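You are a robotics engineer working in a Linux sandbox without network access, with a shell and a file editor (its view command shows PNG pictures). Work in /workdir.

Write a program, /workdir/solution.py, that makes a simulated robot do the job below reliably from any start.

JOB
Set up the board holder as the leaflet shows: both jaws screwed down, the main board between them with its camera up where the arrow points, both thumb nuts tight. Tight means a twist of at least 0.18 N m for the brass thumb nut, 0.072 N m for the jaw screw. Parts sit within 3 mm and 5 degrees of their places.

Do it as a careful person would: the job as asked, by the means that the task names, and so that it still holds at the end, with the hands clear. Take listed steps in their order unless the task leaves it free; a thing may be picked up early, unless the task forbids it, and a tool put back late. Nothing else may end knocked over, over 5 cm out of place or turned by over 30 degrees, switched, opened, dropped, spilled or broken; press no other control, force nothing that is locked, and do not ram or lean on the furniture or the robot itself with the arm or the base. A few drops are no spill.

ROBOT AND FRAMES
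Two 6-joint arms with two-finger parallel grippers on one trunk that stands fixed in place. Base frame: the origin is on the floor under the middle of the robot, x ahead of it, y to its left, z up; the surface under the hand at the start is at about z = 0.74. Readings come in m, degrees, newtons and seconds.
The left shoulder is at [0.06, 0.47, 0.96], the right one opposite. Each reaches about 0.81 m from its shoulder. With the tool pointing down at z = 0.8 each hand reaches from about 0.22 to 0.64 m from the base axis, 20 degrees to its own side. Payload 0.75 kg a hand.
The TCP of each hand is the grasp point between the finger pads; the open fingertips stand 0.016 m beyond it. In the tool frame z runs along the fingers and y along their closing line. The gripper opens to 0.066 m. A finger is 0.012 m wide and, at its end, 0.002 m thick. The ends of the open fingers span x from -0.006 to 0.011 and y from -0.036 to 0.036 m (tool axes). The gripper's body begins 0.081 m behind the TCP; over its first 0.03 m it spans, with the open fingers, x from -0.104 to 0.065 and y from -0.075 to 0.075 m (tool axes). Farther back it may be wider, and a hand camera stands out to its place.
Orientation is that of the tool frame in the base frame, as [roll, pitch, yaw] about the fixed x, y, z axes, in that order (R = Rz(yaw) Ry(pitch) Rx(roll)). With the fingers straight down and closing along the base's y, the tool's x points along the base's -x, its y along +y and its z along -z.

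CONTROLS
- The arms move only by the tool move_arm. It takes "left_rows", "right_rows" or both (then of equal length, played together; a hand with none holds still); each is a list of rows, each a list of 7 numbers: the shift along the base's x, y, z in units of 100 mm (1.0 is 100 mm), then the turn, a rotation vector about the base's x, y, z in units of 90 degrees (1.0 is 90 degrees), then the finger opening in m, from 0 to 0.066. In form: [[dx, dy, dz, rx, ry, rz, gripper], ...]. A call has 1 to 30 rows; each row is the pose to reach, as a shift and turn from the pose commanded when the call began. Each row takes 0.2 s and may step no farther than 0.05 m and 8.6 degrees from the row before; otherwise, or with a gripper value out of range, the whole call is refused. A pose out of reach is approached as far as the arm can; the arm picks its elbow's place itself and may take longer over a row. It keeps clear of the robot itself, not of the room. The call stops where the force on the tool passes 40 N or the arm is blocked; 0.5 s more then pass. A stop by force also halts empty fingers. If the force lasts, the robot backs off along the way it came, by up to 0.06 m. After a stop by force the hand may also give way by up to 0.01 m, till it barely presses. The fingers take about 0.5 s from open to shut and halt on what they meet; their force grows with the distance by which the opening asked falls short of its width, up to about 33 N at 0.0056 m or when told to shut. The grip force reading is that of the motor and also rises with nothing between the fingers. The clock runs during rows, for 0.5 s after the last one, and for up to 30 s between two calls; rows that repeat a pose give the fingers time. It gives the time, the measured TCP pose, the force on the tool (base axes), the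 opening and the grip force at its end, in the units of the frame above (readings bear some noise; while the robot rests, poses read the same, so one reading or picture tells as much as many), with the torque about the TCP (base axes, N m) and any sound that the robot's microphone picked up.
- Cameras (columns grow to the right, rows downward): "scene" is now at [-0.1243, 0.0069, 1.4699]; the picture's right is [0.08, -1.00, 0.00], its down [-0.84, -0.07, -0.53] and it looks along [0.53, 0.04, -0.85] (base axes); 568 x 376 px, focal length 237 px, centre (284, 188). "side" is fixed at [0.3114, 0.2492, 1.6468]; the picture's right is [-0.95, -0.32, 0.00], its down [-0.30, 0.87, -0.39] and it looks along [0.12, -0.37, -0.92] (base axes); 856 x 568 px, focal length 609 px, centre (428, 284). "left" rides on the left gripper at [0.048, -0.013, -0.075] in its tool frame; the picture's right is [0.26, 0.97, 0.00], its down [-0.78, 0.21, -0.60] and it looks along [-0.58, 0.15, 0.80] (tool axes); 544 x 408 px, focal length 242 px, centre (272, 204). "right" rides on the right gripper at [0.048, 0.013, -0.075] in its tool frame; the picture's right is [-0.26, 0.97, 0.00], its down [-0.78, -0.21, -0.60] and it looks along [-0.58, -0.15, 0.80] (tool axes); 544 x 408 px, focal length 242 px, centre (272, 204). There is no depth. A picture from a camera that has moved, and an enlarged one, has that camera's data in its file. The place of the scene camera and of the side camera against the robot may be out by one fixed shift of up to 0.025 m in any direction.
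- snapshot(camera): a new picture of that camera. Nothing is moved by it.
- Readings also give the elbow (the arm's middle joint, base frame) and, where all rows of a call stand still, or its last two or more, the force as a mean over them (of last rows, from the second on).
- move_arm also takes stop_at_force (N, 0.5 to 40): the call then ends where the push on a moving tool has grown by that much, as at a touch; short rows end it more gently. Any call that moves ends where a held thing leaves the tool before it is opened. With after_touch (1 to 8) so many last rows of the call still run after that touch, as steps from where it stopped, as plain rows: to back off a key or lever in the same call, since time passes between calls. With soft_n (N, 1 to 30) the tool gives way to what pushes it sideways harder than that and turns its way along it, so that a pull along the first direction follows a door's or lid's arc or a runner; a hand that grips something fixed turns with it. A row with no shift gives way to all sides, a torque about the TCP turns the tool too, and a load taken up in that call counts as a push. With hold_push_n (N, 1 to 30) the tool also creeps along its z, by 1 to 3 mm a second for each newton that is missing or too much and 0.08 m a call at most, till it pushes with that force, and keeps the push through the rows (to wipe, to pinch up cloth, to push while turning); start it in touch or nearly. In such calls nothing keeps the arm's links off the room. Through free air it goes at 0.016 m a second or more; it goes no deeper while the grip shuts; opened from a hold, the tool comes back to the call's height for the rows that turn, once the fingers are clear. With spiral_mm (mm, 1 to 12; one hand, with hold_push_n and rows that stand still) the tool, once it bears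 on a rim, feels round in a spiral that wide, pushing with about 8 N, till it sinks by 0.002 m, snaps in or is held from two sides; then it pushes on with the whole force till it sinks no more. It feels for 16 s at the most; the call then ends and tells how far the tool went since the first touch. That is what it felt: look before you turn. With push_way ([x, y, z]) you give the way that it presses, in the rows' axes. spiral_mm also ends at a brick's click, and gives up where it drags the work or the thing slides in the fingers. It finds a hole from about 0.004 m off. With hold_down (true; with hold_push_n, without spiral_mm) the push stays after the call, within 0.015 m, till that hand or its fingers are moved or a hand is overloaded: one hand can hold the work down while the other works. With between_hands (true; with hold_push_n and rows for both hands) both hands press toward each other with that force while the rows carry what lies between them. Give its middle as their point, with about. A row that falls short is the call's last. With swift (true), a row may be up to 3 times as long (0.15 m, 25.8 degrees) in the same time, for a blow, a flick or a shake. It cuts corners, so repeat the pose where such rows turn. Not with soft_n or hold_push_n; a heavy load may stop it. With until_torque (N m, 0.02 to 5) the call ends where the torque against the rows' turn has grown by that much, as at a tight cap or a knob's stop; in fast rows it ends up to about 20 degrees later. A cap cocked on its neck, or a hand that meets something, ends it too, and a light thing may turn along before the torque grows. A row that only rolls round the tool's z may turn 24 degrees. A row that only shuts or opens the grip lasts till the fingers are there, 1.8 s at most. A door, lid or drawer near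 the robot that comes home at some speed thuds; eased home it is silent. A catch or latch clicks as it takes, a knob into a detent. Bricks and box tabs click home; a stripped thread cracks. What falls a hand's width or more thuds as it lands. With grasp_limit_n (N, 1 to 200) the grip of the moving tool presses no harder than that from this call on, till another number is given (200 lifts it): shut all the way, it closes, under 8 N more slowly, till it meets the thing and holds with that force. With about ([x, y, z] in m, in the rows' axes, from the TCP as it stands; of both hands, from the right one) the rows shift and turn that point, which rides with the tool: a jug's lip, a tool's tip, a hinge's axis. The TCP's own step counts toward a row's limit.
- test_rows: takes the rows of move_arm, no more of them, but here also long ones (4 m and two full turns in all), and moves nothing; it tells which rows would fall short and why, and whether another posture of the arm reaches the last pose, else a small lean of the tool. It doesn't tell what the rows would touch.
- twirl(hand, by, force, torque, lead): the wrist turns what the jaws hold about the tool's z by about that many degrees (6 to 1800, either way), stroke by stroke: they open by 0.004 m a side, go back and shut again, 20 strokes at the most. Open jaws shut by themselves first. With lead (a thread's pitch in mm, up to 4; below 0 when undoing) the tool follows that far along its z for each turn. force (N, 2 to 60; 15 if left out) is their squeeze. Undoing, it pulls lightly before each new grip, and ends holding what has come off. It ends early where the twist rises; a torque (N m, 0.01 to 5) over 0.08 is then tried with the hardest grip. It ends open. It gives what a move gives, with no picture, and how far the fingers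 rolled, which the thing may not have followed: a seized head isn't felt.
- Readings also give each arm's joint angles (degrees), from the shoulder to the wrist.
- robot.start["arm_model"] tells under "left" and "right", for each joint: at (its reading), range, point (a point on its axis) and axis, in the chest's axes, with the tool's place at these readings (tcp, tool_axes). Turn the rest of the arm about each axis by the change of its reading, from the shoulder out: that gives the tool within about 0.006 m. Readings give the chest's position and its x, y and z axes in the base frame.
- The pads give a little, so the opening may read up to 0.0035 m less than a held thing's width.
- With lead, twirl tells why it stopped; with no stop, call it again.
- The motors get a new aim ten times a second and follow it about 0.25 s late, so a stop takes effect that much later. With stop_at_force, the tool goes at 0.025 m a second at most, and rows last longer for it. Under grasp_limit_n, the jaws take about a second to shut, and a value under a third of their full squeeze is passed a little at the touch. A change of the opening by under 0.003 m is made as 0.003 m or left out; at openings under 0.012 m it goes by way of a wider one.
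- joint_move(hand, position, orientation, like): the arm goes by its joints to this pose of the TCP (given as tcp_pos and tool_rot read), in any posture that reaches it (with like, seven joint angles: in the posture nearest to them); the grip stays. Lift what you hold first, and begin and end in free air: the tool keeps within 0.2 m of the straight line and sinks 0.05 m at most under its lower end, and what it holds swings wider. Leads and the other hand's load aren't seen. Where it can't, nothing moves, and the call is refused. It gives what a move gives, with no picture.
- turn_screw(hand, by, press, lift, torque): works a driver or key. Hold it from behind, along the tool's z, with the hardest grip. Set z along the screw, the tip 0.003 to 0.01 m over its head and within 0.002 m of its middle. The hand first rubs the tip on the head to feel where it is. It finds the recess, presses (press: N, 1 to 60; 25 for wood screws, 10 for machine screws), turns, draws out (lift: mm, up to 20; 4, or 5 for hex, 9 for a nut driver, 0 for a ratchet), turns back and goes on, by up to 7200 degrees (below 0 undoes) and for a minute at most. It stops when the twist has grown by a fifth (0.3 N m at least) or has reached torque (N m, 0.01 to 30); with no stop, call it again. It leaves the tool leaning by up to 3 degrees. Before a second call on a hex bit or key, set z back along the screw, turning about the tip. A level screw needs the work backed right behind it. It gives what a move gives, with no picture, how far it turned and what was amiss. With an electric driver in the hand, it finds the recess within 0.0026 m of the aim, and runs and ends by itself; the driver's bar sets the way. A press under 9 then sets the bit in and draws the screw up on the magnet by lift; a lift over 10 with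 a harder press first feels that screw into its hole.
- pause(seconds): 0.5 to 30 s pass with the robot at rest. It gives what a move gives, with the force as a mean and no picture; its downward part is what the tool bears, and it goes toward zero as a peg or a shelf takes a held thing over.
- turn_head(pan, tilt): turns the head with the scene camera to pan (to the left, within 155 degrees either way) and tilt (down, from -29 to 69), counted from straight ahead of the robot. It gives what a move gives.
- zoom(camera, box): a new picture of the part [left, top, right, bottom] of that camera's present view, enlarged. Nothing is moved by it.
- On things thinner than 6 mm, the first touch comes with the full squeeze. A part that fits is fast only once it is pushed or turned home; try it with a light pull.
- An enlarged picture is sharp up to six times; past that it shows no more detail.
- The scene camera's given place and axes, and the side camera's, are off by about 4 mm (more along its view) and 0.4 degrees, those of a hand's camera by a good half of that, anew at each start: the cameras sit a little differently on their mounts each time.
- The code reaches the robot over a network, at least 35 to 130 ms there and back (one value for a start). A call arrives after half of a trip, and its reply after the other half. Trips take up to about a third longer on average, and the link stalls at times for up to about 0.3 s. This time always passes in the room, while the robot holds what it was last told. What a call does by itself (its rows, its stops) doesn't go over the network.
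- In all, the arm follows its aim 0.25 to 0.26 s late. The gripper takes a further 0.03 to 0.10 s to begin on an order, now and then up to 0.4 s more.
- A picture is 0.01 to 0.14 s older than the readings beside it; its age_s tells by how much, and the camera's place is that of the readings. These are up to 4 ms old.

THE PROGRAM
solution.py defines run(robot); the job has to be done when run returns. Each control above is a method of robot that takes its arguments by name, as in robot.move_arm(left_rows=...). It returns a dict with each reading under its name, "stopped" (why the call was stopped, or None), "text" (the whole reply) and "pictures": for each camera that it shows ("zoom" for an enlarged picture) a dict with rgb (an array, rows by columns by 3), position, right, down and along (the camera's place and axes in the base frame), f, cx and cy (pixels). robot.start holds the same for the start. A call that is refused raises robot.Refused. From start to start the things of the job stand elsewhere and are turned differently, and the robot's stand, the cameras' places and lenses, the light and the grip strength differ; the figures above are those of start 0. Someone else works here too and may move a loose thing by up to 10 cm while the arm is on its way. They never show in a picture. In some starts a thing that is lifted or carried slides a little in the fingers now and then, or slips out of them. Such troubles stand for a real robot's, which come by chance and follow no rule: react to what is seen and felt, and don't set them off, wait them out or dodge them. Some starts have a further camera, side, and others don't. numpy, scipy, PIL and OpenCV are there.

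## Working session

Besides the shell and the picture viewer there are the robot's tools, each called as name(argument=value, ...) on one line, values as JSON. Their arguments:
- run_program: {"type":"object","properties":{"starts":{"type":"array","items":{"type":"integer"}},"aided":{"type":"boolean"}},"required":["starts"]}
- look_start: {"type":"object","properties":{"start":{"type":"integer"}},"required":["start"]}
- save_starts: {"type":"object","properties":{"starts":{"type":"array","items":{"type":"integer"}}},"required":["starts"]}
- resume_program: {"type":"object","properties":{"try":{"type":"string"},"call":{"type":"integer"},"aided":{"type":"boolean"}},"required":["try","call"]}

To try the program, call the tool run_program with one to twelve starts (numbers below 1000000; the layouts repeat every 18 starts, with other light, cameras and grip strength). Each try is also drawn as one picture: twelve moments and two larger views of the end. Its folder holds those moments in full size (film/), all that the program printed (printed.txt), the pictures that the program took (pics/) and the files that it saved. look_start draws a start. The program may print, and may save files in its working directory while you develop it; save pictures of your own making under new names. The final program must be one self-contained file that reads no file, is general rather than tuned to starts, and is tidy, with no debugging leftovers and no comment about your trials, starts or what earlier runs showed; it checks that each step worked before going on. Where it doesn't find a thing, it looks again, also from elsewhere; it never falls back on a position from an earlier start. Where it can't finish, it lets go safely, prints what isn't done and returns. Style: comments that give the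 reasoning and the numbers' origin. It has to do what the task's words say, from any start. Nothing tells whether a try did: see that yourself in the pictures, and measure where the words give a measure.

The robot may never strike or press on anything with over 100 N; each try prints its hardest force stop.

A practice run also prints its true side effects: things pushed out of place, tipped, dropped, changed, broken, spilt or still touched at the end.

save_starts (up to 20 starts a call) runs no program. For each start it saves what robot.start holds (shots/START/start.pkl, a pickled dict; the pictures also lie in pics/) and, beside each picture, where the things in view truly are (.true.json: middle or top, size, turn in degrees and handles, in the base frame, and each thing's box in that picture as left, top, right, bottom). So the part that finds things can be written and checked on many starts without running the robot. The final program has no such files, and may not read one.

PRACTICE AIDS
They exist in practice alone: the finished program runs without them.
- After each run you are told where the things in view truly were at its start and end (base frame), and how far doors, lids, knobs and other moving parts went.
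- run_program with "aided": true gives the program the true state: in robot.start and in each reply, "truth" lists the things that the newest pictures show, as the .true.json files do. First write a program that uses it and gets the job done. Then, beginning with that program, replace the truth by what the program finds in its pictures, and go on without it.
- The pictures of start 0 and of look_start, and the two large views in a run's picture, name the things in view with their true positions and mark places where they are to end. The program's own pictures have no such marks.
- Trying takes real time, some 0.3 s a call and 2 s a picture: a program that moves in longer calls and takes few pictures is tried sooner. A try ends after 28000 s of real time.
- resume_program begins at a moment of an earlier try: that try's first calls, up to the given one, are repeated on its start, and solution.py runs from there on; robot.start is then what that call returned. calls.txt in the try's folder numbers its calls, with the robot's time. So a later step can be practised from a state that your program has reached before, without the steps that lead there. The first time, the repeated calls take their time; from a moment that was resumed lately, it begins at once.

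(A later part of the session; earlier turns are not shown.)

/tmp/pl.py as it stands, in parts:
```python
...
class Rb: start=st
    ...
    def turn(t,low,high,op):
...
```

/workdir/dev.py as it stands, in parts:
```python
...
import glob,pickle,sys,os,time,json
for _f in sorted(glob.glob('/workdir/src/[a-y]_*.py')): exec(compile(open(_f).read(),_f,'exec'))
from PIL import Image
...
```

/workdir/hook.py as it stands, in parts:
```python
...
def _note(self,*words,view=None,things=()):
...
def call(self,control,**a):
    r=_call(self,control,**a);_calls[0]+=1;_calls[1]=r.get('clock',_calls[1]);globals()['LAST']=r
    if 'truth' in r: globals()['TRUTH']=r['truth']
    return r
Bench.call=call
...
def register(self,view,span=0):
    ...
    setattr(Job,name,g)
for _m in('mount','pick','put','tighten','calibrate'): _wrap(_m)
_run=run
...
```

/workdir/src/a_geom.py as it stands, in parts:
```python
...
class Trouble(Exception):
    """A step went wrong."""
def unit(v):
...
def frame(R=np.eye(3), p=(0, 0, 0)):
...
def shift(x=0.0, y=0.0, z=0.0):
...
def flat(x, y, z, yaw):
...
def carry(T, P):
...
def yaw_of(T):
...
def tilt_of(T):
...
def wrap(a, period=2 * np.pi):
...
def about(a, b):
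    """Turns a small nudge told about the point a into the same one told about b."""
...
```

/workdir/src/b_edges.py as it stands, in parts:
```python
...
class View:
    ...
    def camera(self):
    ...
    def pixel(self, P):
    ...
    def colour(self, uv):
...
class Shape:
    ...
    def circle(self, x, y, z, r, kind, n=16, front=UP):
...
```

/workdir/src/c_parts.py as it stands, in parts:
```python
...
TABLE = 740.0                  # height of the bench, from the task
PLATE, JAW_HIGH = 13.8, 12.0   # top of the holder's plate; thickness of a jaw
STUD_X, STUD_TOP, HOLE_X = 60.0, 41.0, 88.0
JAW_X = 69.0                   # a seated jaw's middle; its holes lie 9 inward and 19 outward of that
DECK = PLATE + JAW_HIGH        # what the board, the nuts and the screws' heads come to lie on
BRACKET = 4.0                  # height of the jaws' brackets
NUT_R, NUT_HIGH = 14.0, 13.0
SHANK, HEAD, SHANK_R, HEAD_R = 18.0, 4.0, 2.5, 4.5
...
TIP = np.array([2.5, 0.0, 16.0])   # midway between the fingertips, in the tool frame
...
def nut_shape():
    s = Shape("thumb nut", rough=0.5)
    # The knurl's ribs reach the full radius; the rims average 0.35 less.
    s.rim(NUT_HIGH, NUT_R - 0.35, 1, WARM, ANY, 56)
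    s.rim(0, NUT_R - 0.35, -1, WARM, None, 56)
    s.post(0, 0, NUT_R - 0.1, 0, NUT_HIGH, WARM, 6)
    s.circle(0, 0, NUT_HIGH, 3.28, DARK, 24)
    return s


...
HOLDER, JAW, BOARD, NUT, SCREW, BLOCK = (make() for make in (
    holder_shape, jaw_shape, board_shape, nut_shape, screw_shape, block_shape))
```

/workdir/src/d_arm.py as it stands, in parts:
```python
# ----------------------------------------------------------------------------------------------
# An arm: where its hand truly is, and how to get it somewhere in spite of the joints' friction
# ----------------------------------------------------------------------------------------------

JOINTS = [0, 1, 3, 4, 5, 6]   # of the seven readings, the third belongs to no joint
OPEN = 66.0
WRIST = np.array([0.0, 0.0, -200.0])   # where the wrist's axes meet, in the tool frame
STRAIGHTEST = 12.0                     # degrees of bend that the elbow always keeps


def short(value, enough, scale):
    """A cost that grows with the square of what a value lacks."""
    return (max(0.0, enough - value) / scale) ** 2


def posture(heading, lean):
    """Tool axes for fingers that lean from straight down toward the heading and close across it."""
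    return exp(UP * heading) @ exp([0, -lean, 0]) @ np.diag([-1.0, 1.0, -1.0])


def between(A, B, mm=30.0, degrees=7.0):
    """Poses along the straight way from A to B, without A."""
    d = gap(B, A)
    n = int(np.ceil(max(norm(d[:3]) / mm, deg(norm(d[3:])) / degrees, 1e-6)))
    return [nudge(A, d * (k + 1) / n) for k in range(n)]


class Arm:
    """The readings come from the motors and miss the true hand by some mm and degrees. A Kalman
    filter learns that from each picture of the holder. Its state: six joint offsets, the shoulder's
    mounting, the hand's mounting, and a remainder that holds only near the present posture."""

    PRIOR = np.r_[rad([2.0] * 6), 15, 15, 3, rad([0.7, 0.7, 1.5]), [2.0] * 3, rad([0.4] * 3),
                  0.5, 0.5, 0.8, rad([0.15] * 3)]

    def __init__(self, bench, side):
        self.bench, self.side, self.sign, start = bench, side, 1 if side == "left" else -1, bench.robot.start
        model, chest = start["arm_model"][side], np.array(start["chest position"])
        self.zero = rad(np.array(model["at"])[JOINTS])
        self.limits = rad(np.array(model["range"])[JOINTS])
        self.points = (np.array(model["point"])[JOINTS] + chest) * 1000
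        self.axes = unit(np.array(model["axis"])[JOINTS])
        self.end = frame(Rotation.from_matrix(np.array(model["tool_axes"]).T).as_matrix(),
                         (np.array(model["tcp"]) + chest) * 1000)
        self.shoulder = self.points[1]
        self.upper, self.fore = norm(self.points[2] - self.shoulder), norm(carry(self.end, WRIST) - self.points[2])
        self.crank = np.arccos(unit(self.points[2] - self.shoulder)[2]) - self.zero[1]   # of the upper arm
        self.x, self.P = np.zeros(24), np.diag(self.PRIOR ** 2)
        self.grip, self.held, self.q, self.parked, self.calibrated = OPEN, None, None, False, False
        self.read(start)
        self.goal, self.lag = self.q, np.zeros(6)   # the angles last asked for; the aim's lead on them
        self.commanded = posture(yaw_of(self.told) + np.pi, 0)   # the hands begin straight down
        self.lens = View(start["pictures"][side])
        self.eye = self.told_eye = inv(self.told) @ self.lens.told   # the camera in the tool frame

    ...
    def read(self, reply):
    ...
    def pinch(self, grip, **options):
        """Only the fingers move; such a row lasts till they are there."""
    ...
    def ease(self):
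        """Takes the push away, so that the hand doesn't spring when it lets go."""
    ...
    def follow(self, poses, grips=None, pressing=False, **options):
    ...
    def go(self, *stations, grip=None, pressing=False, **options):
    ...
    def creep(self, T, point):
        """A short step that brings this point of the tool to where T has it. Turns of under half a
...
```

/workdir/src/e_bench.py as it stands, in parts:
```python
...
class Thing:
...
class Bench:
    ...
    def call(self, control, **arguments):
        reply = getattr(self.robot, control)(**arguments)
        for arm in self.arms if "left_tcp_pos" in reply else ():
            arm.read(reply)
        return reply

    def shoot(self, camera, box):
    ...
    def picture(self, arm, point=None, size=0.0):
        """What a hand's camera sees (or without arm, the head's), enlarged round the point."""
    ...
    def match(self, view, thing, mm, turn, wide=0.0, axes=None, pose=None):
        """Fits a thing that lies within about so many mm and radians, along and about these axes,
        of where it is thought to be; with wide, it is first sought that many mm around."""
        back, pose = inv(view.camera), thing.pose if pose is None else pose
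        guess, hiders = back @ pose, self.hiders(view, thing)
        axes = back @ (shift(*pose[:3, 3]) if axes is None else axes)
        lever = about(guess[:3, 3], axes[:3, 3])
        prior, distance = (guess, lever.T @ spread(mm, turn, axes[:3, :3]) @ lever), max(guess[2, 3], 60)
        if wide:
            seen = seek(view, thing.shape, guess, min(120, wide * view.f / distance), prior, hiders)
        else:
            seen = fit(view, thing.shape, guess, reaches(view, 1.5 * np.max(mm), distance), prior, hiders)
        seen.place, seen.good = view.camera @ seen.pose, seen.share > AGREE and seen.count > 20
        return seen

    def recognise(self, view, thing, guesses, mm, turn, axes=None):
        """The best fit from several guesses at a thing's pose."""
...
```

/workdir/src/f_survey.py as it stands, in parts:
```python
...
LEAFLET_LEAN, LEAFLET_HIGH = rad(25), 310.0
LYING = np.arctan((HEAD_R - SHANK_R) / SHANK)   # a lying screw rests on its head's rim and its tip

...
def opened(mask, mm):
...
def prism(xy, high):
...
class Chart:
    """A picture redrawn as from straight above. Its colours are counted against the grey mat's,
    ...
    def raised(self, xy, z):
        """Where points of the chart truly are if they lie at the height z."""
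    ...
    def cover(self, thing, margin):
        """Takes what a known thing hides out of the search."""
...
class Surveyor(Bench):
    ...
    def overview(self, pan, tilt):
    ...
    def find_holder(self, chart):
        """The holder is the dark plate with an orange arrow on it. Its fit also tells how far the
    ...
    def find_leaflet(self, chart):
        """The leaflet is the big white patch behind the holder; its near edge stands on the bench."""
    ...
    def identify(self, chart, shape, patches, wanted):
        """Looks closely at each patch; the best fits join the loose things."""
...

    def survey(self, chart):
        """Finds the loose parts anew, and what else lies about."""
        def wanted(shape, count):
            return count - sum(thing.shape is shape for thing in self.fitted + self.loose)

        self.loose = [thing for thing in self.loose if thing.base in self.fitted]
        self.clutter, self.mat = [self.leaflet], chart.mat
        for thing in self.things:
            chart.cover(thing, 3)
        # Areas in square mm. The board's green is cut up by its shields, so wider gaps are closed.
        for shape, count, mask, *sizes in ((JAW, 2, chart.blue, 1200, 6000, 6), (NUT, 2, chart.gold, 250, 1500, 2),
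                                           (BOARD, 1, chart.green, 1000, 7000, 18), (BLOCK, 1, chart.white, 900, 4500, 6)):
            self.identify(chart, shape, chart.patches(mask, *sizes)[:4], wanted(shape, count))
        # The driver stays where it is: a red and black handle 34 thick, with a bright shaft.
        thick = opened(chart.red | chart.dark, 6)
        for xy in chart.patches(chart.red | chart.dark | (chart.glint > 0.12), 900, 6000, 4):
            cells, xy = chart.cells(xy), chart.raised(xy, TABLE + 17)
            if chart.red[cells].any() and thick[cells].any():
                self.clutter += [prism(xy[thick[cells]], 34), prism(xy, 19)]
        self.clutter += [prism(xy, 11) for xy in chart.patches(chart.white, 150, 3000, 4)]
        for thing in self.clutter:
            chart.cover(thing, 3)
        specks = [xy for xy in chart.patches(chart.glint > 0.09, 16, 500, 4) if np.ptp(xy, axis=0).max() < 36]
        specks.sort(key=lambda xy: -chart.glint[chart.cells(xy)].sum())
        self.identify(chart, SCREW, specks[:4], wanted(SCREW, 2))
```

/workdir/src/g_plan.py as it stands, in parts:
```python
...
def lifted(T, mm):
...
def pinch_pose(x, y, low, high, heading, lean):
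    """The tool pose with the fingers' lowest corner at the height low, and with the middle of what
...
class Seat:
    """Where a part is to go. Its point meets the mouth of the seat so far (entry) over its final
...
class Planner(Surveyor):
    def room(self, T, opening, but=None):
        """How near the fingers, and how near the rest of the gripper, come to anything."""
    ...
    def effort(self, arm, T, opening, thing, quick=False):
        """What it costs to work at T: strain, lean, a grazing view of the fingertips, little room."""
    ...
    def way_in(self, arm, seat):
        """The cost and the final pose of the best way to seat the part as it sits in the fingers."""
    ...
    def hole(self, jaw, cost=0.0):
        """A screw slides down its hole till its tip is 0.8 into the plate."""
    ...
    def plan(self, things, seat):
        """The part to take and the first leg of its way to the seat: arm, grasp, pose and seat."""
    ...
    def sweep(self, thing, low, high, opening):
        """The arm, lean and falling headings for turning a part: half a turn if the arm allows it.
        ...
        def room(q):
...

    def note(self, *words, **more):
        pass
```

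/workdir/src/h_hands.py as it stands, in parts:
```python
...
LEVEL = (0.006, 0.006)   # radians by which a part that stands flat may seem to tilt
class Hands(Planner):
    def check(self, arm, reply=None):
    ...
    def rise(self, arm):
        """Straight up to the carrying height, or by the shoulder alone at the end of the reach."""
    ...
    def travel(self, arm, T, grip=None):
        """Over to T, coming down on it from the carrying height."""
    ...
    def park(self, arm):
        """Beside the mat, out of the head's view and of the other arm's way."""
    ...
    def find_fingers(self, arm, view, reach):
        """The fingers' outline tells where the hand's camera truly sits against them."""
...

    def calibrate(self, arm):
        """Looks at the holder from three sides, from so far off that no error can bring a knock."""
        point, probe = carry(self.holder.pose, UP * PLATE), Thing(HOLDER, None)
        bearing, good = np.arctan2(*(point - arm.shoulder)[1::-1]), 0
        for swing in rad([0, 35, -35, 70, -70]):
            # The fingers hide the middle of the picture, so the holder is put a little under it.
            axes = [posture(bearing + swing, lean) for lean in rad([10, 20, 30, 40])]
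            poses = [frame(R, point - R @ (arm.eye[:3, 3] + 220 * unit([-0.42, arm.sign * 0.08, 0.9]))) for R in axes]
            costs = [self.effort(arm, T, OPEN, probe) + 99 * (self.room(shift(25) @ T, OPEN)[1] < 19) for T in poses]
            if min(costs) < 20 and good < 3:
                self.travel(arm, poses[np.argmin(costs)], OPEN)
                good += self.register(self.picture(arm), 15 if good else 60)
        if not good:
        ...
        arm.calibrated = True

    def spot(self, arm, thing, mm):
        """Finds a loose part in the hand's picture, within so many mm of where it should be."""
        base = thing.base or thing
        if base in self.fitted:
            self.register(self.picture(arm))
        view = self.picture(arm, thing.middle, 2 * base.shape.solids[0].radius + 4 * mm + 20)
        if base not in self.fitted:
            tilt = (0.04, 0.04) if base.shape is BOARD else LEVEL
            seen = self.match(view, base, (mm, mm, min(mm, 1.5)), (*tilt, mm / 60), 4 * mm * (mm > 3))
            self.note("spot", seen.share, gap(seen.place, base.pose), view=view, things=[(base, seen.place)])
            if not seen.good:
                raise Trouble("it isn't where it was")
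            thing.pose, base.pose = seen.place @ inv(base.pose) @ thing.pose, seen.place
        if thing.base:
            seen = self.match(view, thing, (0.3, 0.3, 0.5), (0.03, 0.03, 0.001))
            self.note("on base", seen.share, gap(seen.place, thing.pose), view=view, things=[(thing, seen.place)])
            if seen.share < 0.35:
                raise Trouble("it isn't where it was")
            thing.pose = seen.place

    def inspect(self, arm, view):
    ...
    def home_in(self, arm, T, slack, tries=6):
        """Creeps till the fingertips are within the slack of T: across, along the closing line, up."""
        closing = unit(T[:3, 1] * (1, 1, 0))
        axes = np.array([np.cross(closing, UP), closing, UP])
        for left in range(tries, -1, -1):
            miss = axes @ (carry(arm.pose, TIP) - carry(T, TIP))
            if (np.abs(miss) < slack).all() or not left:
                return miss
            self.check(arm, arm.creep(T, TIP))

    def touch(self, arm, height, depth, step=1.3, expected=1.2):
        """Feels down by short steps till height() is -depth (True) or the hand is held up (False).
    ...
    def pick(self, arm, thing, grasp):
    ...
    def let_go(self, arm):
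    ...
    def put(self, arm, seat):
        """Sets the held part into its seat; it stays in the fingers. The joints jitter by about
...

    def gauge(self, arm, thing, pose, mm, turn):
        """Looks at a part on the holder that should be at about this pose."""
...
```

View /tmp/a.png

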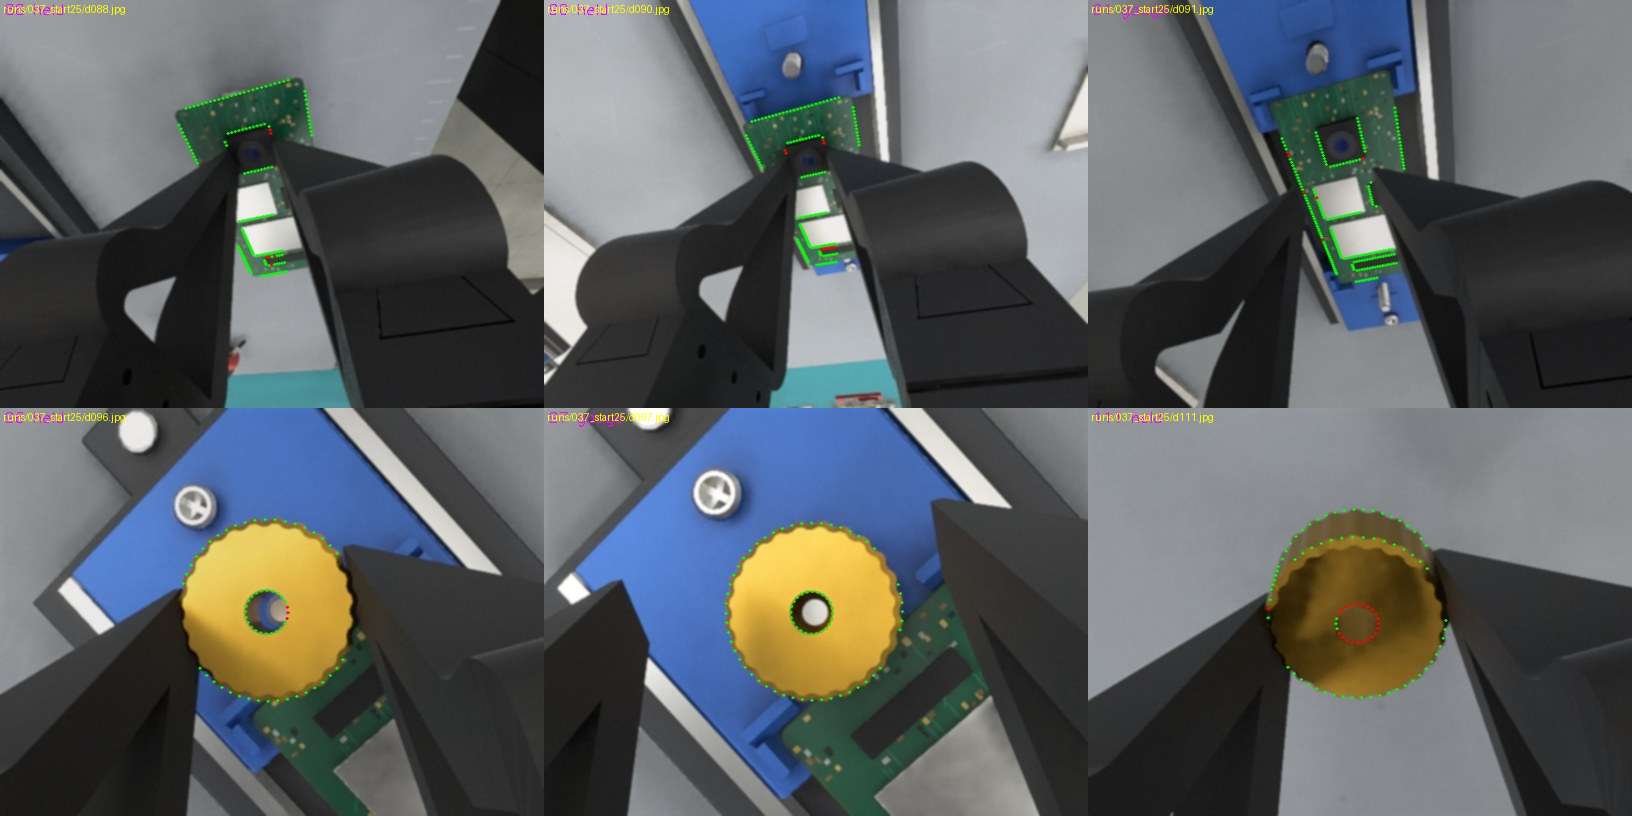

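```bash
cd /workdir; python - <<'E'
def sub(path,a,b,cnt=1):
    s=open(path).read();assert s.count(a)>=1,(path,a);open(path,'w').write(s.replace(a,b))
sub('src/c_parts.py','''the rims average 0.35 less.
    s.rim(NUT_HIGH, NUT_R - 0.35, 1, WARM, ANY, 56)
    s.rim(0, NUT_R - 0.35, -1, WARM, None, 56)''','''the rims average 0.42 less.
    s.rim(NUT_HIGH, NUT_R - 0.42, 1, WARM, ANY, 56)
    s.rim(0, NUT_R - 0.42, -1, WARM, None, 56)''')
sub('src/c_parts.py','s.circle(0, 0, NUT_HIGH, 3.28, DARK, 24)','s.circle(0, 0, NUT_HIGH, 3.28, ANY, 12)')
sub('src/e_bench.py','''        reply = getattr(self.robot, control)(**arguments)
''','''        try:
            reply = getattr(self.robot, control)(**arguments)
        except self.robot.Refused as refusal:
            raise Trouble("a call was refused: %s" % refusal) from None
''')
sub('src/e_bench.py','''        seen.place, seen.good =''','''        seen.view, seen.place, seen.good = view,''')

s=open('src/f_survey.py').read()
a=s.index('    def survey(self, chart):')
s=s[:a]+'''    def search(self, chart, shape, wanted):
        """Looks for loose parts of a shape among the patches of their colour and size (in mm2)."""
        if shape is SCREW:   # a lying one; the mat is plain, so anything small that stands out may be it
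            patches = [xy for xy in chart.patches(chart.glint > 0.09, 16, 500, 4) if np.ptp(xy, axis=0).max() < 36]
            patches.sort(key=lambda xy: -chart.glint[chart.cells(xy)].sum())
        else:   # the board's green is cut up by its shields, so wider gaps are closed
            patches = chart.patches(*{JAW: (chart.blue, 1200, 6000, 6), NUT: (chart.gold, 250, 1500, 2),
                                      BOARD: (chart.green, 1000, 7000, 18), BLOCK: (chart.white, 900, 4500, 6)}[shape])
        self.identify(chart, shape, patches[:4], wanted - sum(thing.shape is shape for thing in self.fitted + self.loose))

    def survey(self, chart):
        """Finds the loose parts anew, and what else lies about."""
        self.loose = [thing for thing in self.loose if thing.base in [self.holder, *self.fitted]]
        self.clutter, self.mat = [self.leaflet], chart.mat
        for thing in self.things:
            chart.cover(thing, 3)
        for shape in (JAW, NUT, BOARD, BLOCK):
            self.search(chart, shape, COUNT[shape])
        # The driver stays where it is: a red and black handle 34 thick, with a bright shaft.
        thick = opened(chart.red | chart.dark, 6)
        for xy in chart.patches(chart.red | chart.dark | (chart.glint > 0.12), 900, 6000, 4):
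            cells, xy = chart.cells(xy), chart.raised(xy, TABLE + 17)
            if chart.red[cells].any() and thick[cells].any():
                self.clutter += [prism(xy[thick[cells]], 34), prism(xy, 19)]
        self.clutter += [prism(xy, 11) for xy in chart.patches(chart.white, 150, 3000, 4)]
        for thing in self.clutter:
            chart.cover(thing, 3)
        self.search(chart, SCREW, COUNT[SCREW])
'''
s=s.replace('''LYING = np.arctan''','''COUNT = {JAW: 2, SCREW: 2, BOARD: 1, NUT: 2, BLOCK: 1}
LYING = np.arctan''')
open('src/f_survey.py','w').write(s)

sub('src/h_hands.py','''        base = thing.base or thing
        if base in self.fitted:
            self.register(self.picture(arm))
        view = self.picture(arm, thing.middle, 2 * base.shape.solids[0].radius + 4 * mm + 20)
        if base not in self.fitted:
            tilt = (0.04, 0.04) if base.shape is BOARD else LEVEL
            seen = self.match(view, base, (mm, mm, min(mm, 1.5)), (*tilt, mm / 60), 4 * mm * (mm > 3))
            self.note("spot", seen.share, gap(seen.place, base.pose), view=view, things=[(base, seen.place)])
            if not seen.good:
                raise Trouble("it isn't where it was")
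            thing.pose, base.pose = seen.place @ inv(base.pose) @ thing.pose, seen.place
        if thing.base:
            seen = self.match(view, thing, (0.3, 0.3, 0.5), (0.03, 0.03, 0.001))
            self.note("on base", seen.share, gap(seen.place, thing.pose), view=view, things=[(thing, seen.place)])
            if seen.share < 0.35:
                raise Trouble("it isn't where it was")
            thing.pose = seen.place
''','''        mounted = thing.base in [self.holder, *self.fitted]
        base = thing if mounted else thing.base or thing   # a screw in its block is found by the block
        if mounted:
            self.register(self.picture(arm))
            mm = 1.0
        view = self.picture(arm, thing.middle, 2 * base.shape.solids[0].radius + 4 * mm + 20)
        tilt = (0.04, 0.04) if base.shape is BOARD or mounted else LEVEL
        seen = self.match(view, base, (mm, mm, min(mm, 1.5)), (*tilt, mm / 60), 4 * mm * (mm > 3))
        self.note("spot", seen.share, gap(seen.place, base.pose), view=view, things=[(base, seen.place)])
        if seen.good:
            thing.pose, base.pose = seen.place @ inv(base.pose) @ thing.pose, seen.place
        if not seen.good or base is not thing and self.match(view, thing, 0.4, (0.03, 0.03, 0.001)).share < 0.5:
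            thing.base = None
            raise Trouble("it isn't where it was")
''')
sub('src/h_hands.py','''        for left in range(tries, -1, -1):
            miss = axes @ (carry(arm.pose, TIP) - carry(T, TIP))
            if (np.abs(miss) < slack).all() or not left:
                return miss
            self.check(arm, arm.creep(T, TIP))
''','''        unheeded = 0.0   # the way down that was asked for in vain
        for _ in range(tries):
            miss = axes @ (carry(arm.pose, TIP) - carry(T, TIP))
            if (np.abs(miss) < slack).all():
                break
            before = carry(arm.pose, TIP)[2]
            self.check(arm, arm.creep(T, TIP))
            unheeded = unheeded + miss[2] if abs(carry(arm.pose, TIP)[2] - before) < 0.3 else 0.0
            if unheeded > 8:
                raise Trouble("something is under the fingers")
''')
s=open('src/h_hands.py').read()
a=s.index('    def gauge(self')
s=s[:a]+'''    def gauge(self, arm, thing, pose, mm, turn, anew=True):
        """Looks at a part on the holder that should be at about this pose."""
        if anew:
            self.register(self.picture(arm))
        view = self.picture(arm, carry(pose, thing.shape.solids[0].middle), 3 * thing.shape.solids[0].radius + 20)
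        seen = self.recognise(view, thing, [lifted(pose, z) for z in (0, -1.5, 1.5, 3, 5, 8)], mm, turn)
        self.note("gauge", seen.share, gap(seen.place, pose), view=view, things=[(thing, seen.place)])
        return seen

    def ready(self, arm):
        if not arm.calibrated:
            self.calibrate(arm)


class Turning:
    """Runs a screw or a thumb nut down its thread by strokes of the fingers, and tightens it."""

    def __init__(self, hands, thing):
        self.hands, self.thing, self.nut = hands, thing, thing.shape is NUT
        # M6 and M5. The twists asked of the wrist lie over the task's, since it reads them roughly.
        self.pitch, self.torque, self.width, self.opening = (
            (1.0, 0.23, 2 * NUT_R, 39) if self.nut else (0.8, 0.08, 2 * HEAD_R, 21))
        self.home, self.axis = TABLE + DECK + (1 if self.nut else -SHANK), shift(*thing.pose[:2, 3])
        self.arm, self.lean, self.first, self.last = hands.sweep(thing, *self.span(self.home), self.opening)

    @property
    def left(self):
        """How far it still has to go down."""
        return self.thing.pose[2, 3] - self.home

    def span(self, z):
        """From the fingertips' height up to the top of what they hold, for the part at z."""
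        if self.nut:
            return z + 6, z + NUT_HIGH
        return max(z + SHANK - 2.5, TABLE + DECK + 0.2), z + SHANK + HEAD

    def at(self, heading, z=0.0):
        return shift(z=z) @ self.axis @ pinch_pose(0, 0, *self.span(self.thing.pose[2, 3]), heading, self.lean)

    def measure(self, anew=True):
        seen = self.hands.gauge(self.arm, self.thing, self.thing.pose, (0.25, 0.25, 1.0), (0.01, 0.01, 0.001), anew)
        if seen.good:
            self.thing.pose = lifted(self.axis, max(self.home, seen.place[2, 3]))
        return seen

    def recess(self):
        """The look of the screw's cross, as a pattern to compare with another."""
        seen = self.measure(False)
        x, y = np.meshgrid(*[np.arange(-2.75, 2.8, 0.25)] * 2)
        P = seen.place[:3, 3] + np.stack([x, y, 0 * x + SHANK + HEAD - 0.3], -1)
        light = np.log(seen.view.colour(seen.view.pixel(carry(inv(seen.view.camera), P))).sum(-1) + 60)
        detail = (cv2.GaussianBlur(light, (0, 0), 1.0) - cv2.GaussianBlur(light, (0, 0), 4.0))[np.hypot(x, y) < 2.3]
        return unit(detail - detail.mean()) * seen.good

    def stroke(self, first, last, careful):
        """One grip and turn. Tells how far the fingers turned with a good hold, and whether the
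        twist stopped them."""
        hands, arm = self.hands, self.arm
        slack = (2.2, 2.0, 2.0) if self.nut else (0.8, 1.5, 1.5) if careful else (1.3, 1.8, 1.3)
        if not self.nut and self.left < 2.2:   # little of the head's side is left, so the tips touch down
            hands.home_in(arm, self.at(first, 3.5), (*slack[:2], 2.0), 5 if careful else 3)
            hands.touch(arm, lambda: carry(arm.pose, TIP)[2] - carry(self.at(first), TIP)[2], -0.6, 1.2)
        else:
            hands.home_in(arm, self.at(first), slack, 3)
        miss = carry(inv(flat(*carry(self.at(first), TIP), first)), carry(arm.pose, TIP))
        arm.pinch(0)
        before, stopped, holds, w = arm.pose, "", self.holds(), arm.width
        if holds:
            # It follows the thread, 1 mm ahead, which keeps a light push on it.
            turns = np.arange(0, first - last + 0.01, rad(5 if careful else 7.5))[1:]
            poses = [self.at(first - turn, -1 - self.pitch * turn / 2 / np.pi) for turn in turns]
            twist = {} if careful and not self.nut else {"until_torque": self.torque}
            stopped = arm.follow(poses, pressing=True, **twist)["stopped"] or ""
            holds = self.holds()
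        turned = wrap(yaw_of(before @ inv(arm.pose)) - 1.5) + 1.5
        hands.note("stroke", careful, deg(turned), miss, w, arm.width, stopped[28:50])
        self.thing.pose = lifted(self.thing.pose, -min(self.left, self.pitch * turned / 2 / np.pi))
        arm.ease()
        arm.pinch(self.opening)
        back = np.linspace(first - turned, first, int(abs(deg(turned)) / 7.5) + 2)
        hands.check(arm, arm.follow([self.at(heading, 2.0 if self.nut else 4.0) for heading in back]))
        return turned * holds, holds and "torque" in stopped

    def holds(self):
        """The pads give by 1.2 to 1.8 mm on a good hold."""
        return -2.0 < self.arm.width - self.width < 0.5

    def run_down(self):
        since, lowest_yet, idle = 0.0, self.left, 0
        for _ in range(80):
            turned, stopped = self.stroke(self.first, self.last, False)
            since += turned
            if since > rad(300) or stopped or not turned or self.left < 0.1:
                if self.measure().good and self.left < (0.8 if stopped else 0.4):
                    return
                idle = 0 if self.left < lowest_yet - 0.3 else idle + 1
                since, lowest_yet = 0.0, min(lowest_yet, self.left) if not idle else lowest_yet
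                if idle > 7:
                    break
        raise Trouble("it doesn't run down its thread")

    def make_tight(self):
        """Short, well aimed strokes. The wrist feels the nut's twist. The screw's is too small for
        that, but the pads slip on its head only at about 0.1 N m: it is tight when its cross stays
        put under full strokes, and several of them make up for a poor hold."""
        middle, half = (self.first + self.last) / 2, min(rad(20), (self.first - self.last) / 2)
        self.hands.check(self.arm, self.arm.follow(
            [self.at(heading, 4) for heading in np.linspace(self.first, middle + half, 12)]))
        firm, cross = 0, None if self.nut else self.recess()
        for _ in range(24):
            turned, stopped = self.stroke(middle + half, middle - half, True)
            if self.nut:
                firm = firm + 1 if stopped else firm * (not turned)
            else:
                before, cross = cross, self.recess()
                firm += turned > half and before @ cross > 0.75
                self.hands.note("cross", before @ cross)
            if firm >= (2 if self.nut else 7):
                return
        raise Trouble("it can't be felt to be tight")

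    def tighten(self):
        self.hands.ready(self.arm)
        for heading in (self.last, self.first):   # looks from both ends set the arm's model right
            self.hands.travel(self.arm, self.at(heading, 22), self.opening)
            self.measure()
        self.arm.go(self.at(self.first, 10), self.at(self.first, 4))
        self.run_down()
        self.make_tight()
        self.arm.go(lifted(self.arm.pose, 6), lifted(self.arm.pose, 22))
        if self.measure().good and self.left > 1:
            raise Trouble("it is stuck short of its seat")
'''
open('src/h_hands.py','w').write(s)

open('src/i_job.py','w').write('''

# ----------------------------------------------------------------------------------------------
# The job, in the leaflet's order
# ----------------------------------------------------------------------------------------------

# Each step is a part and the end of the holder that it goes to: 1 where the arrow points, or -1.
STEPS = [(JAW, -1), (JAW, 1), (SCREW, 1), (SCREW, -1), (BOARD, 0), (NUT, -1), (NUT, 1)]
GAZES = [(0, 52), (-14, 46), (14, 58), (0, 40)]   # the head's pan and tilt, in degrees


class Job(Hands):
    def __init__(self, robot):
        super().__init__(robot)
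        self.todo = list(STEPS)

    def look_round(self, shape):
        """The loose parts of a shape. It looks with the head first, then with each hand's camera."""
        def found():
            return [thing for thing in self.loose if thing.shape is shape]

        for arm in self.arms:
            self.park(arm)
        for gaze in GAZES:
            chart = self.overview(*gaze)
            if self.holder is None and self.find_holder(chart):
                chart = self.overview(*gaze)
            if self.holder and (self.leaflet or self.find_leaflet(chart)):
                self.survey(chart)
                self.note("survey", [(thing.shape.name, thing.middle.round()) for thing in self.loose])
                if found():
                    return found()
        if not self.leaflet:
            raise Trouble("the holder and its leaflet aren't in view")
        for arm in self.arms:
            self.ready(arm)
            for y in (200, 0, -130):
                self.scan(arm, shape, self.holder.pose[:3, 3] + UP * 0 + (0, arm.sign * y, 0))
                if found():
                    return found()
        raise Trouble("no loose %s is in view" % shape.name)

    def scan(self, arm, shape, point):
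        """Searches the mat round a point from above, where the head can't see behind the holder."""
        poses = self.outlooks(arm, point, 230, rad([0, 40, -40, 80, -80]))
        if poses:
            self.travel(arm, poses[0], OPEN)
            chart = Chart(self.picture(arm))
            for thing in self.things:
                chart.cover(thing, 1)
            for kind in (BLOCK, SCREW) if shape is SCREW else (shape,):
                self.search(chart, kind, COUNT[kind])

    def seat(self, shape, end):
        H = self.holder.pose
        if shape is JAW:
            return Seat(JAW, H @ flat(end * JAW_X, 0, PLATE, np.pi * (end < 0)), self.holder,
                        STUD_TOP - PLATE, (STUD_X - JAW_X, 0, 0))
        if shape is SCREW:
            return self.hole(max(self.fitted[:2], key=lambda jaw: end * (inv(H) @ jaw.pose)[0, 3]))
        if shape is BOARD:
            return Seat(BOARD, H @ shift(z=DECK), self.holder, BRACKET)
        return Seat(NUT, H @ shift(end * STUD_X, 0, NUT_START), self.holder, STUD_TOP - NUT_START)

    def sits(self, arm, thing, seat):
        """Looks whether the part that was let go sits as it should. If it lies askew, it stays a
        loose part, to be taken again; if it isn't there, it has to be searched for."""
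        shape = thing.shape
        due = flat(*seat.pose[:3, 3], yaw_of(thing.pose)) if shape in (SCREW, NUT) else seat.pose
        for _ in range(2):
            seen = self.gauge(arm, thing, due, 1.5, 0.04)
            if seen.good:
                break
            arm.go(lifted(arm.pose, 20))
        else:
            raise Trouble("it isn't to be seen in its place")
        thing.pose, thing.base = seen.place, seat.guide
        # Sideways and upward in mm, and tilt in degrees. A jaw on a rail tilts by 3.8 degrees and a
        # board on a bracket by 2.3; the jaw's screw hole has to lie over the plate's.
        aside, high, tilt = {JAW: (1.1, 1.6, 2.2), BOARD: (2.5, 1.2, 1.9), NUT: (1.6, 3.5, 7), SCREW: (1.8, 6, 8)}[shape]
        point = (HOLE_X - JAW_X, 0, 0) if shape is JAW else (0, 0, 0)
        off = carry(seen.place, point) - carry(due, point)
        if norm(off[:2]) > aside or off[2] > high or deg(tilt_of(seen.place)) > tilt:
            raise Trouble("it sits askew")
        thing.pose = flat(*seen.place[:2, 3], due[2, 3], yaw_of(seen.place)) if shape is JAW else due

    def leg(self, shape, seat):
        """Takes a loose part to the seat and returns it, or only to a halt if no hand reaches both."""
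        things = self.look_round(shape)
        mounted = [thing for thing in things if thing.base in [self.holder, *self.fitted]]
        if mounted or shape is not SCREW:   # the one that is on the holder already, or on the seat's side
            things = [max(mounted or things, key=lambda thing: thing.pose[1, 3] * (seat.pose - self.holder.pose)[1, 3])]
        thing, arm, grasp, pose, to = self.plan(things, seat)
        while not arm.calibrated:
            self.calibrate(arm)
            thing, arm, grasp, pose, to = self.plan(things, seat)
        thing.pose = pose
        self.pick(arm, thing, grasp)
        self.put(arm, to)
        self.let_go(arm)
        if to.guide:
            self.sits(arm, thing, to)
        if to is seat:
            self.loose.remove(thing)
            self.fitted.append(thing)
            return thing

    def recover(self):
        """Lays down on the mat whatever a hand holds, and gets the hands clear."""
        for arm in self.arms:
            if arm.held:
                halts = [halt for halt in self.halts(arm.held) if not halt.guide]
                self.put(arm, min(halts, key=lambda halt: self.way_in(arm, halt)[0]))
                self.let_go(arm)
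            elif arm.grip == 0:
                self.let_go(arm)
            self.rise(arm)

    def persist(self, what, step, tries):
        """Repeats a step, clearing up after each mishap, till it gives a result."""
        for _ in range(tries):
            try:
                self.recover()
                result = step()
                if result:
                    return result
            except Trouble as trouble:
                print("The %s: %s." % (what, trouble))
        raise Trouble("the %s can't be done" % what)

    def tighten(self, thing):
        Turning(self, thing).tighten()
        return True

    def mount(self, shape, end):
        thing = self.persist(shape.name, lambda: self.leg(shape, self.seat(shape, end)), 12)
        if shape in (SCREW, NUT):
            self.persist(shape.name, lambda: self.tighten(thing), 3)

    def finish(self):
        try:
            while self.todo:
                self.mount(*self.todo[0])
                self.todo.pop(0)
        except Trouble as trouble:
            print("Giving up, as %s. Not done: %s." % (trouble, ", ".join(shape.name for shape, _ in self.todo)))
        for arm in self.arms:
            try:
                self.persist("clearing away", lambda: self.park(arm) or True, 3)
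            except Trouble:
                print("The %s arm isn't parked." % arm.side)

    def work(self):
        for arm in self.arms:
            self.find_fingers(arm, arm.lens, (24, 12, 6, 3, 2))
        self.persist("first look", lambda: self.look_round(JAW), 2)
        self.finish()


def run(robot):
    Job(robot).work()
''')
sub('src/c_parts.py','NUT_R, NUT_HIGH = 14.0, 13.0','NUT_R, NUT_HIGH, NUT_START = 14.0, 13.0, 33.0   # it slides down its stud that far before it bites')
s=open('src/h_hands.py').read()
a=s.index('    def calibrate(self');b=s.index('    def spot(self')
s=s[:a]+'''    def outlooks(self, arm, point, distance, swings):
        """Poses from which the hand's camera sees a point, one for each swing round it that is in reach."""
        bearing, probe, found = np.arctan2(*(point - arm.shoulder)[1::-1]), Thing(HOLDER, None), []
        for swing in swings:
            # The fingers hide the middle of the picture, so the point is put a little under it.
            axes = [posture(bearing + swing, lean) for lean in rad([10, 20, 30, 40])]
            poses = [frame(R, point - R @ (arm.eye[:3, 3] + distance * unit([-0.42, arm.sign * 0.08, 0.9]))) for R in axes]
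            costs = [self.effort(arm, T, OPEN, probe) + 99 * (self.room(shift(25) @ T, OPEN)[1] < 19) for T in poses]
            found += [poses[np.argmin(costs)]] * bool(min(costs) < 20)
        return found

    def calibrate(self, arm):
        """Looks at the holder from three sides, from so far off that no error can bring a knock."""
        good = 0
        for T in self.outlooks(arm, carry(self.holder.pose, UP * PLATE), 220, rad([0, 35, -35, 70, -70])):
            if good < 3:
                self.travel(arm, T, OPEN)
                good += self.register(self.picture(arm), 15 if good else 60)
        if not good:
            raise Trouble("the %s hand's camera doesn't make out the holder" % arm.side)
        arm.calibrated = True

'''+s[b:]
open('src/h_hands.py','w').write(s)
sub('src/i_job.py','self.holder.pose[:3, 3] + UP * 0 + (0','self.holder.pose[:3, 3] + (0')
sub('src/d_arm.py',"self.grip, self.held, self.q, self.parked, self.calibrated = OPEN, None, None, False, False","self.grip, self.opening, self.held, self.q, self.parked, self.calibrated = OPEN, OPEN, None, None, False, False")
sub('src/h_hands.py',"        self.hands.ready(self.arm)\n","        self.hands.ready(self.arm)\n        self.arm.opening = self.opening\n")
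sub('hook.py',"globals()['LAST']=r\n","globals()['LAST']=r\n    if r.get('stopped') and 'torque' not in r['stopped']: _note(self,'STOP',r['stopped'])\n")
sub('hook.py',"for _m in('mount','pick','put','tighten','calibrate')","for _m in('mount','pick','put','tighten','calibrate','sits','scan')")
E
cat > build.py <<'E'
"""concatenates src into one file without the logging calls"""
import glob,re,sys
s=''.join(open(f).read().strip('\n')+'\n\n\n' for f in sorted(glob.glob('/workdir/src/[a-y]_*.py'))).rstrip('\n')+'\n'
s=s.replace('''
    def note(self, *words, **more):
        pass
''','')
s=''.join(l for l in s.splitlines(True) if not re.match(r'\s*(self\.|hands\.|self\.hands\.)note\(',l) and not l.rstrip().endswith('#dbg'))
assert 'note(' not in s
compile(s,'solution','exec');open(sys.argv[1] if len(sys.argv)>1 else '/workdir/final.py','w').write(s);print(len(s.splitlines()),'lines')
E
python build.py; rm -f probe.py
```

```text
1809 lines
```

run_program(starts=[26,19,28,30])

```text
start 26: the program ran to its end; ended at 852 s after 683 calls; force stops 0; side effects: none; picture: runs/047_start26/film.png
truly, at the start (base frame, m): blue holder jaw middle [0.426, 0.185, 0.748], turned -176.0 degrees; blue holder jaw middle [0.476, -0.284, 0.748], turned -30.0 degrees; green main board middle [0.317, -0.036, 0.742], turned -59.0 degrees; jaw screw middle [0.37, 0.155, 0.755], turned -90.0 degrees; jaw screw middle [0.37, 0.119, 0.755], turned -90.0 degrees; brass thumb nut middle [0.328, -0.216, 0.746], turned -89.0 degrees; brass thumb nut middle [0.42, -0.377, 0.746], turned -143.0 degrees; stubby screwdriver middle [0.308, 0.086, 0.756], turned -65.0 degrees; leaflet middle [0.721, -0.05, 0.873], turned -76.0 degrees
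truly, at the end (base frame, m): blue holder jaw middle [0.435, -0.008, 0.762], turned 90.0 degrees; blue holder jaw middle [0.435, -0.147, 0.762], turned -90.0 degrees; green main board middle [0.317, -0.036, 0.742], turned -59.0 degrees; jaw screw middle [0.435, -0.166, 0.759], turned -160.0 degrees; jaw screw middle [0.452, -0.191, 0.745], turned 31.0 degrees; brass thumb nut middle [0.328, -0.216, 0.746], turned -89.0 degrees; brass thumb nut middle [0.42, -0.377, 0.746], turned -143.0 degrees; stubby screwdriver middle [0.308, 0.086, 0.756], turned -65.0 degrees; yellow screwdriver middle [0.317, -0.785, 0.81], turned 137.0 degrees
The screw: it isn't to be seen in its place.
The screw: no hand can take it there.
The screw: no hand can take it there.
The screw: no hand can take it there.
The screw: no hand can take it there.
The screw: no hand can take it there.
The screw: no hand can take it there.
The screw: no hand can take it there.
The screw: no hand can take it there.
The screw: no hand can take it there.
The screw: no hand can take it there.
The screw: no hand can take it there.
The screw: no hand can take it there.
Giving up, as the screw can't be done. Not done: screw, board, thumb nut, thumb nut.

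start 19: the program ran to its end; ended at 1601 s after 1081 calls; force stops 0; side effects: none; picture: runs/047_start19/film.png
truly, at the start (base frame, m): blue holder jaw middle [0.384, 0.107, 0.748], turned 154.0 degrees; blue holder jaw middle [0.445, -0.313, 0.748], turned 163.0 degrees; green main board middle [0.235, -0.072, 0.753], turned -100.0 degrees; jaw screw middle [0.32, 0.155, 0.755], turned -90.0 degrees; jaw screw middle [0.32, 0.119, 0.755], turned -90.0 degrees; brass thumb nut middle [0.291, -0.212, 0.746], turned -53.0 degrees; brass thumb nut middle [0.311, -0.34, 0.746], turned -107.0 degrees; stubby screwdriver middle [0.243, 0.171, 0.756], turned -58.0 degrees; leaflet middle [0.604, -0.029, 0.873], turned -99.0 degrees
truly, at the end (base frame, m): blue holder jaw middle [0.385, -0.008, 0.762], turned 90.0 degrees; blue holder jaw middle [0.385, -0.147, 0.762], turned -90.0 degrees; green main board middle [0.385, -0.077, 0.768], turned -90.0 degrees; jaw screw middle [0.385, 0.01, 0.759], turned -65.0 degrees; jaw screw middle [0.385, -0.166, 0.759], turned 137.0 degrees; brass thumb nut middle [0.385, -0.018, 0.773], turned -80.0 degrees; brass thumb nut middle [0.385, -0.137, 0.773], turned -112.0 degrees; stubby screwdriver middle [0.243, 0.171, 0.756], turned -58.0 degrees; yellow screwdriver middle [0.268, -0.785, 0.81], turned 137.0 degrees

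start 28: the program ran to its end; ended at 205 s after 211 calls; force stops 0; side effects: bh screw0 is still touched; picture: runs/047_start28/film.png
truly, at the start (base frame, m): blue holder jaw middle [0.469, 0.178, 0.748], turned -173.0 degrees; blue holder jaw middle [0.293, -0.136, 0.748], turned 95.0 degrees; green main board middle [0.268, -0.024, 0.753], turned -103.0 degrees; jaw screw middle [0.37, 0.205, 0.755], turned -90.0 degrees; jaw screw middle [0.37, 0.169, 0.755], turned -90.0 degrees; brass thumb nut middle [0.437, -0.201, 0.746], turned 12.0 degrees; brass thumb nut middle [0.365, -0.284, 0.746], turned -54.0 degrees; stubby screwdriver middle [0.3, 0.132, 0.756], turned -91.0 degrees; leaflet middle [0.649, -0.019, 0.873], turned -82.0 degrees
truly, at the end (base frame, m): blue holder jaw middle [0.435, 0.042, 0.762], turned 90.0 degrees; blue holder jaw middle [0.435, -0.096, 0.762], turned -91.0 degrees; green main board middle [0.268, -0.024, 0.753], turned -103.0 degrees; jaw screw middle [0.433, -0.113, 0.771], turned 29.0 degrees; jaw screw middle [0.37, 0.169, 0.755], turned -90.0 degrees; brass thumb nut middle [0.437, -0.201, 0.746], turned 12.0 degrees; brass thumb nut middle [0.365, -0.284, 0.746], turned -54.0 degrees; leaflet middle [0.649, -0.019, 0.873], turned -82.0 degrees; stubby screwdriver middle [0.3, 0.132, 0.756], turned -91.0 degrees; yellow screwdriver middle [0.317, -0.735, 0.81], turned 137.0 degrees
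The screw: a pose is out of the left arm's reach.
The screw: it can't be set down as it sits in the fingers.
The screw: it can't be set down as it sits in the fingers.
The screw: it can't be set down as it sits in the fingers.
The screw: it can't be set down as it sits in the fingers.
The screw: it can't be set down as it sits in the fingers.
The screw: it can't be set down as it sits in the fingers.
The screw: it can't be set down as it sits in the fingers.
The screw: it can't be set down as it sits in the fingers.
The screw: it can't be set down as it sits in the fingers.
The screw: it can't be set down as it sits in the fingers.
The screw: it can't be set down as it sits in the fingers.
Giving up, as the screw can't be done. Not done: screw, screw, board, thumb nut, thumb nut.
The clearing away: it can't be set down as it sits in the fingers.
The clearing away: it can't be set down as it sits in the fingers.
The clearing away: it can't be set down as it sits in the fingers.
The left arm isn't parked.
The clearing away: it can't be set down as it sits in the fingers.
The clearing away: it can't be set down as it sits in the fingers.
The clearing away: it can't be set down as it sits in the fingers.
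The right arm isn't parked.

start 30: the program ran to its end; ended at 635 s after 710 calls; force stops 0; side effects: none; picture: runs/047_start30/film.png
truly, at the start (base frame, m): blue holder jaw middle [0.602, 0.032, 0.748], turned 60.0 degrees; blue holder jaw middle [0.588, -0.264, 0.748], turned 55.0 degrees; green main board middle [0.353, -0.037, 0.75], turned -89.0 degrees; jaw screw middle [0.42, 0.155, 0.755], turned -90.0 degrees; jaw screw middle [0.42, 0.119, 0.755], turned -90.0 degrees; brass thumb nut middle [0.312, -0.225, 0.746], turned -120.0 degrees; brass thumb nut middle [0.465, -0.354, 0.746], turned -108.0 degrees; stubby screwdriver middle [0.318, 0.113, 0.756], turned -69.0 degrees
truly, at the end (base frame, m): blue holder jaw middle [0.485, -0.008, 0.762], turned 89.0 degrees; blue holder jaw middle [0.519, -0.2, 0.758], turned -76.0 degrees; green main board middle [0.353, -0.037, 0.75], turned -89.0 degrees; jaw screw middle [0.42, 0.155, 0.755], turned -90.0 degrees; jaw screw middle [0.42, 0.119, 0.755], turned -90.0 degrees; brass thumb nut middle [0.312, -0.225, 0.746], turned -120.0 degrees; brass thumb nut middle [0.465, -0.354, 0.746], turned -108.0 degrees; stubby screwdriver middle [0.318, 0.113, 0.756], turned -69.0 degrees; yellow screwdriver middle [0.367, -0.785, 0.81], turned 137.0 degrees
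The jaw: it slipped out of the fingers.
The jaw: no loose jaw is in view.
The jaw: no loose jaw is in view.
The jaw: no loose jaw is in view.
The jaw: no loose jaw is in view.
The jaw: no loose jaw is in view.
The jaw: no loose jaw is in view.
The jaw: no loose jaw is in view.
The jaw: no loose jaw is in view.
The jaw: no loose jaw is in view.
The jaw: no loose jaw is in view.
The jaw: no loose jaw is in view.
Giving up, as the jaw can't be done. Not done: jaw, screw, screw, board, thumb nut, thumb nut.
```

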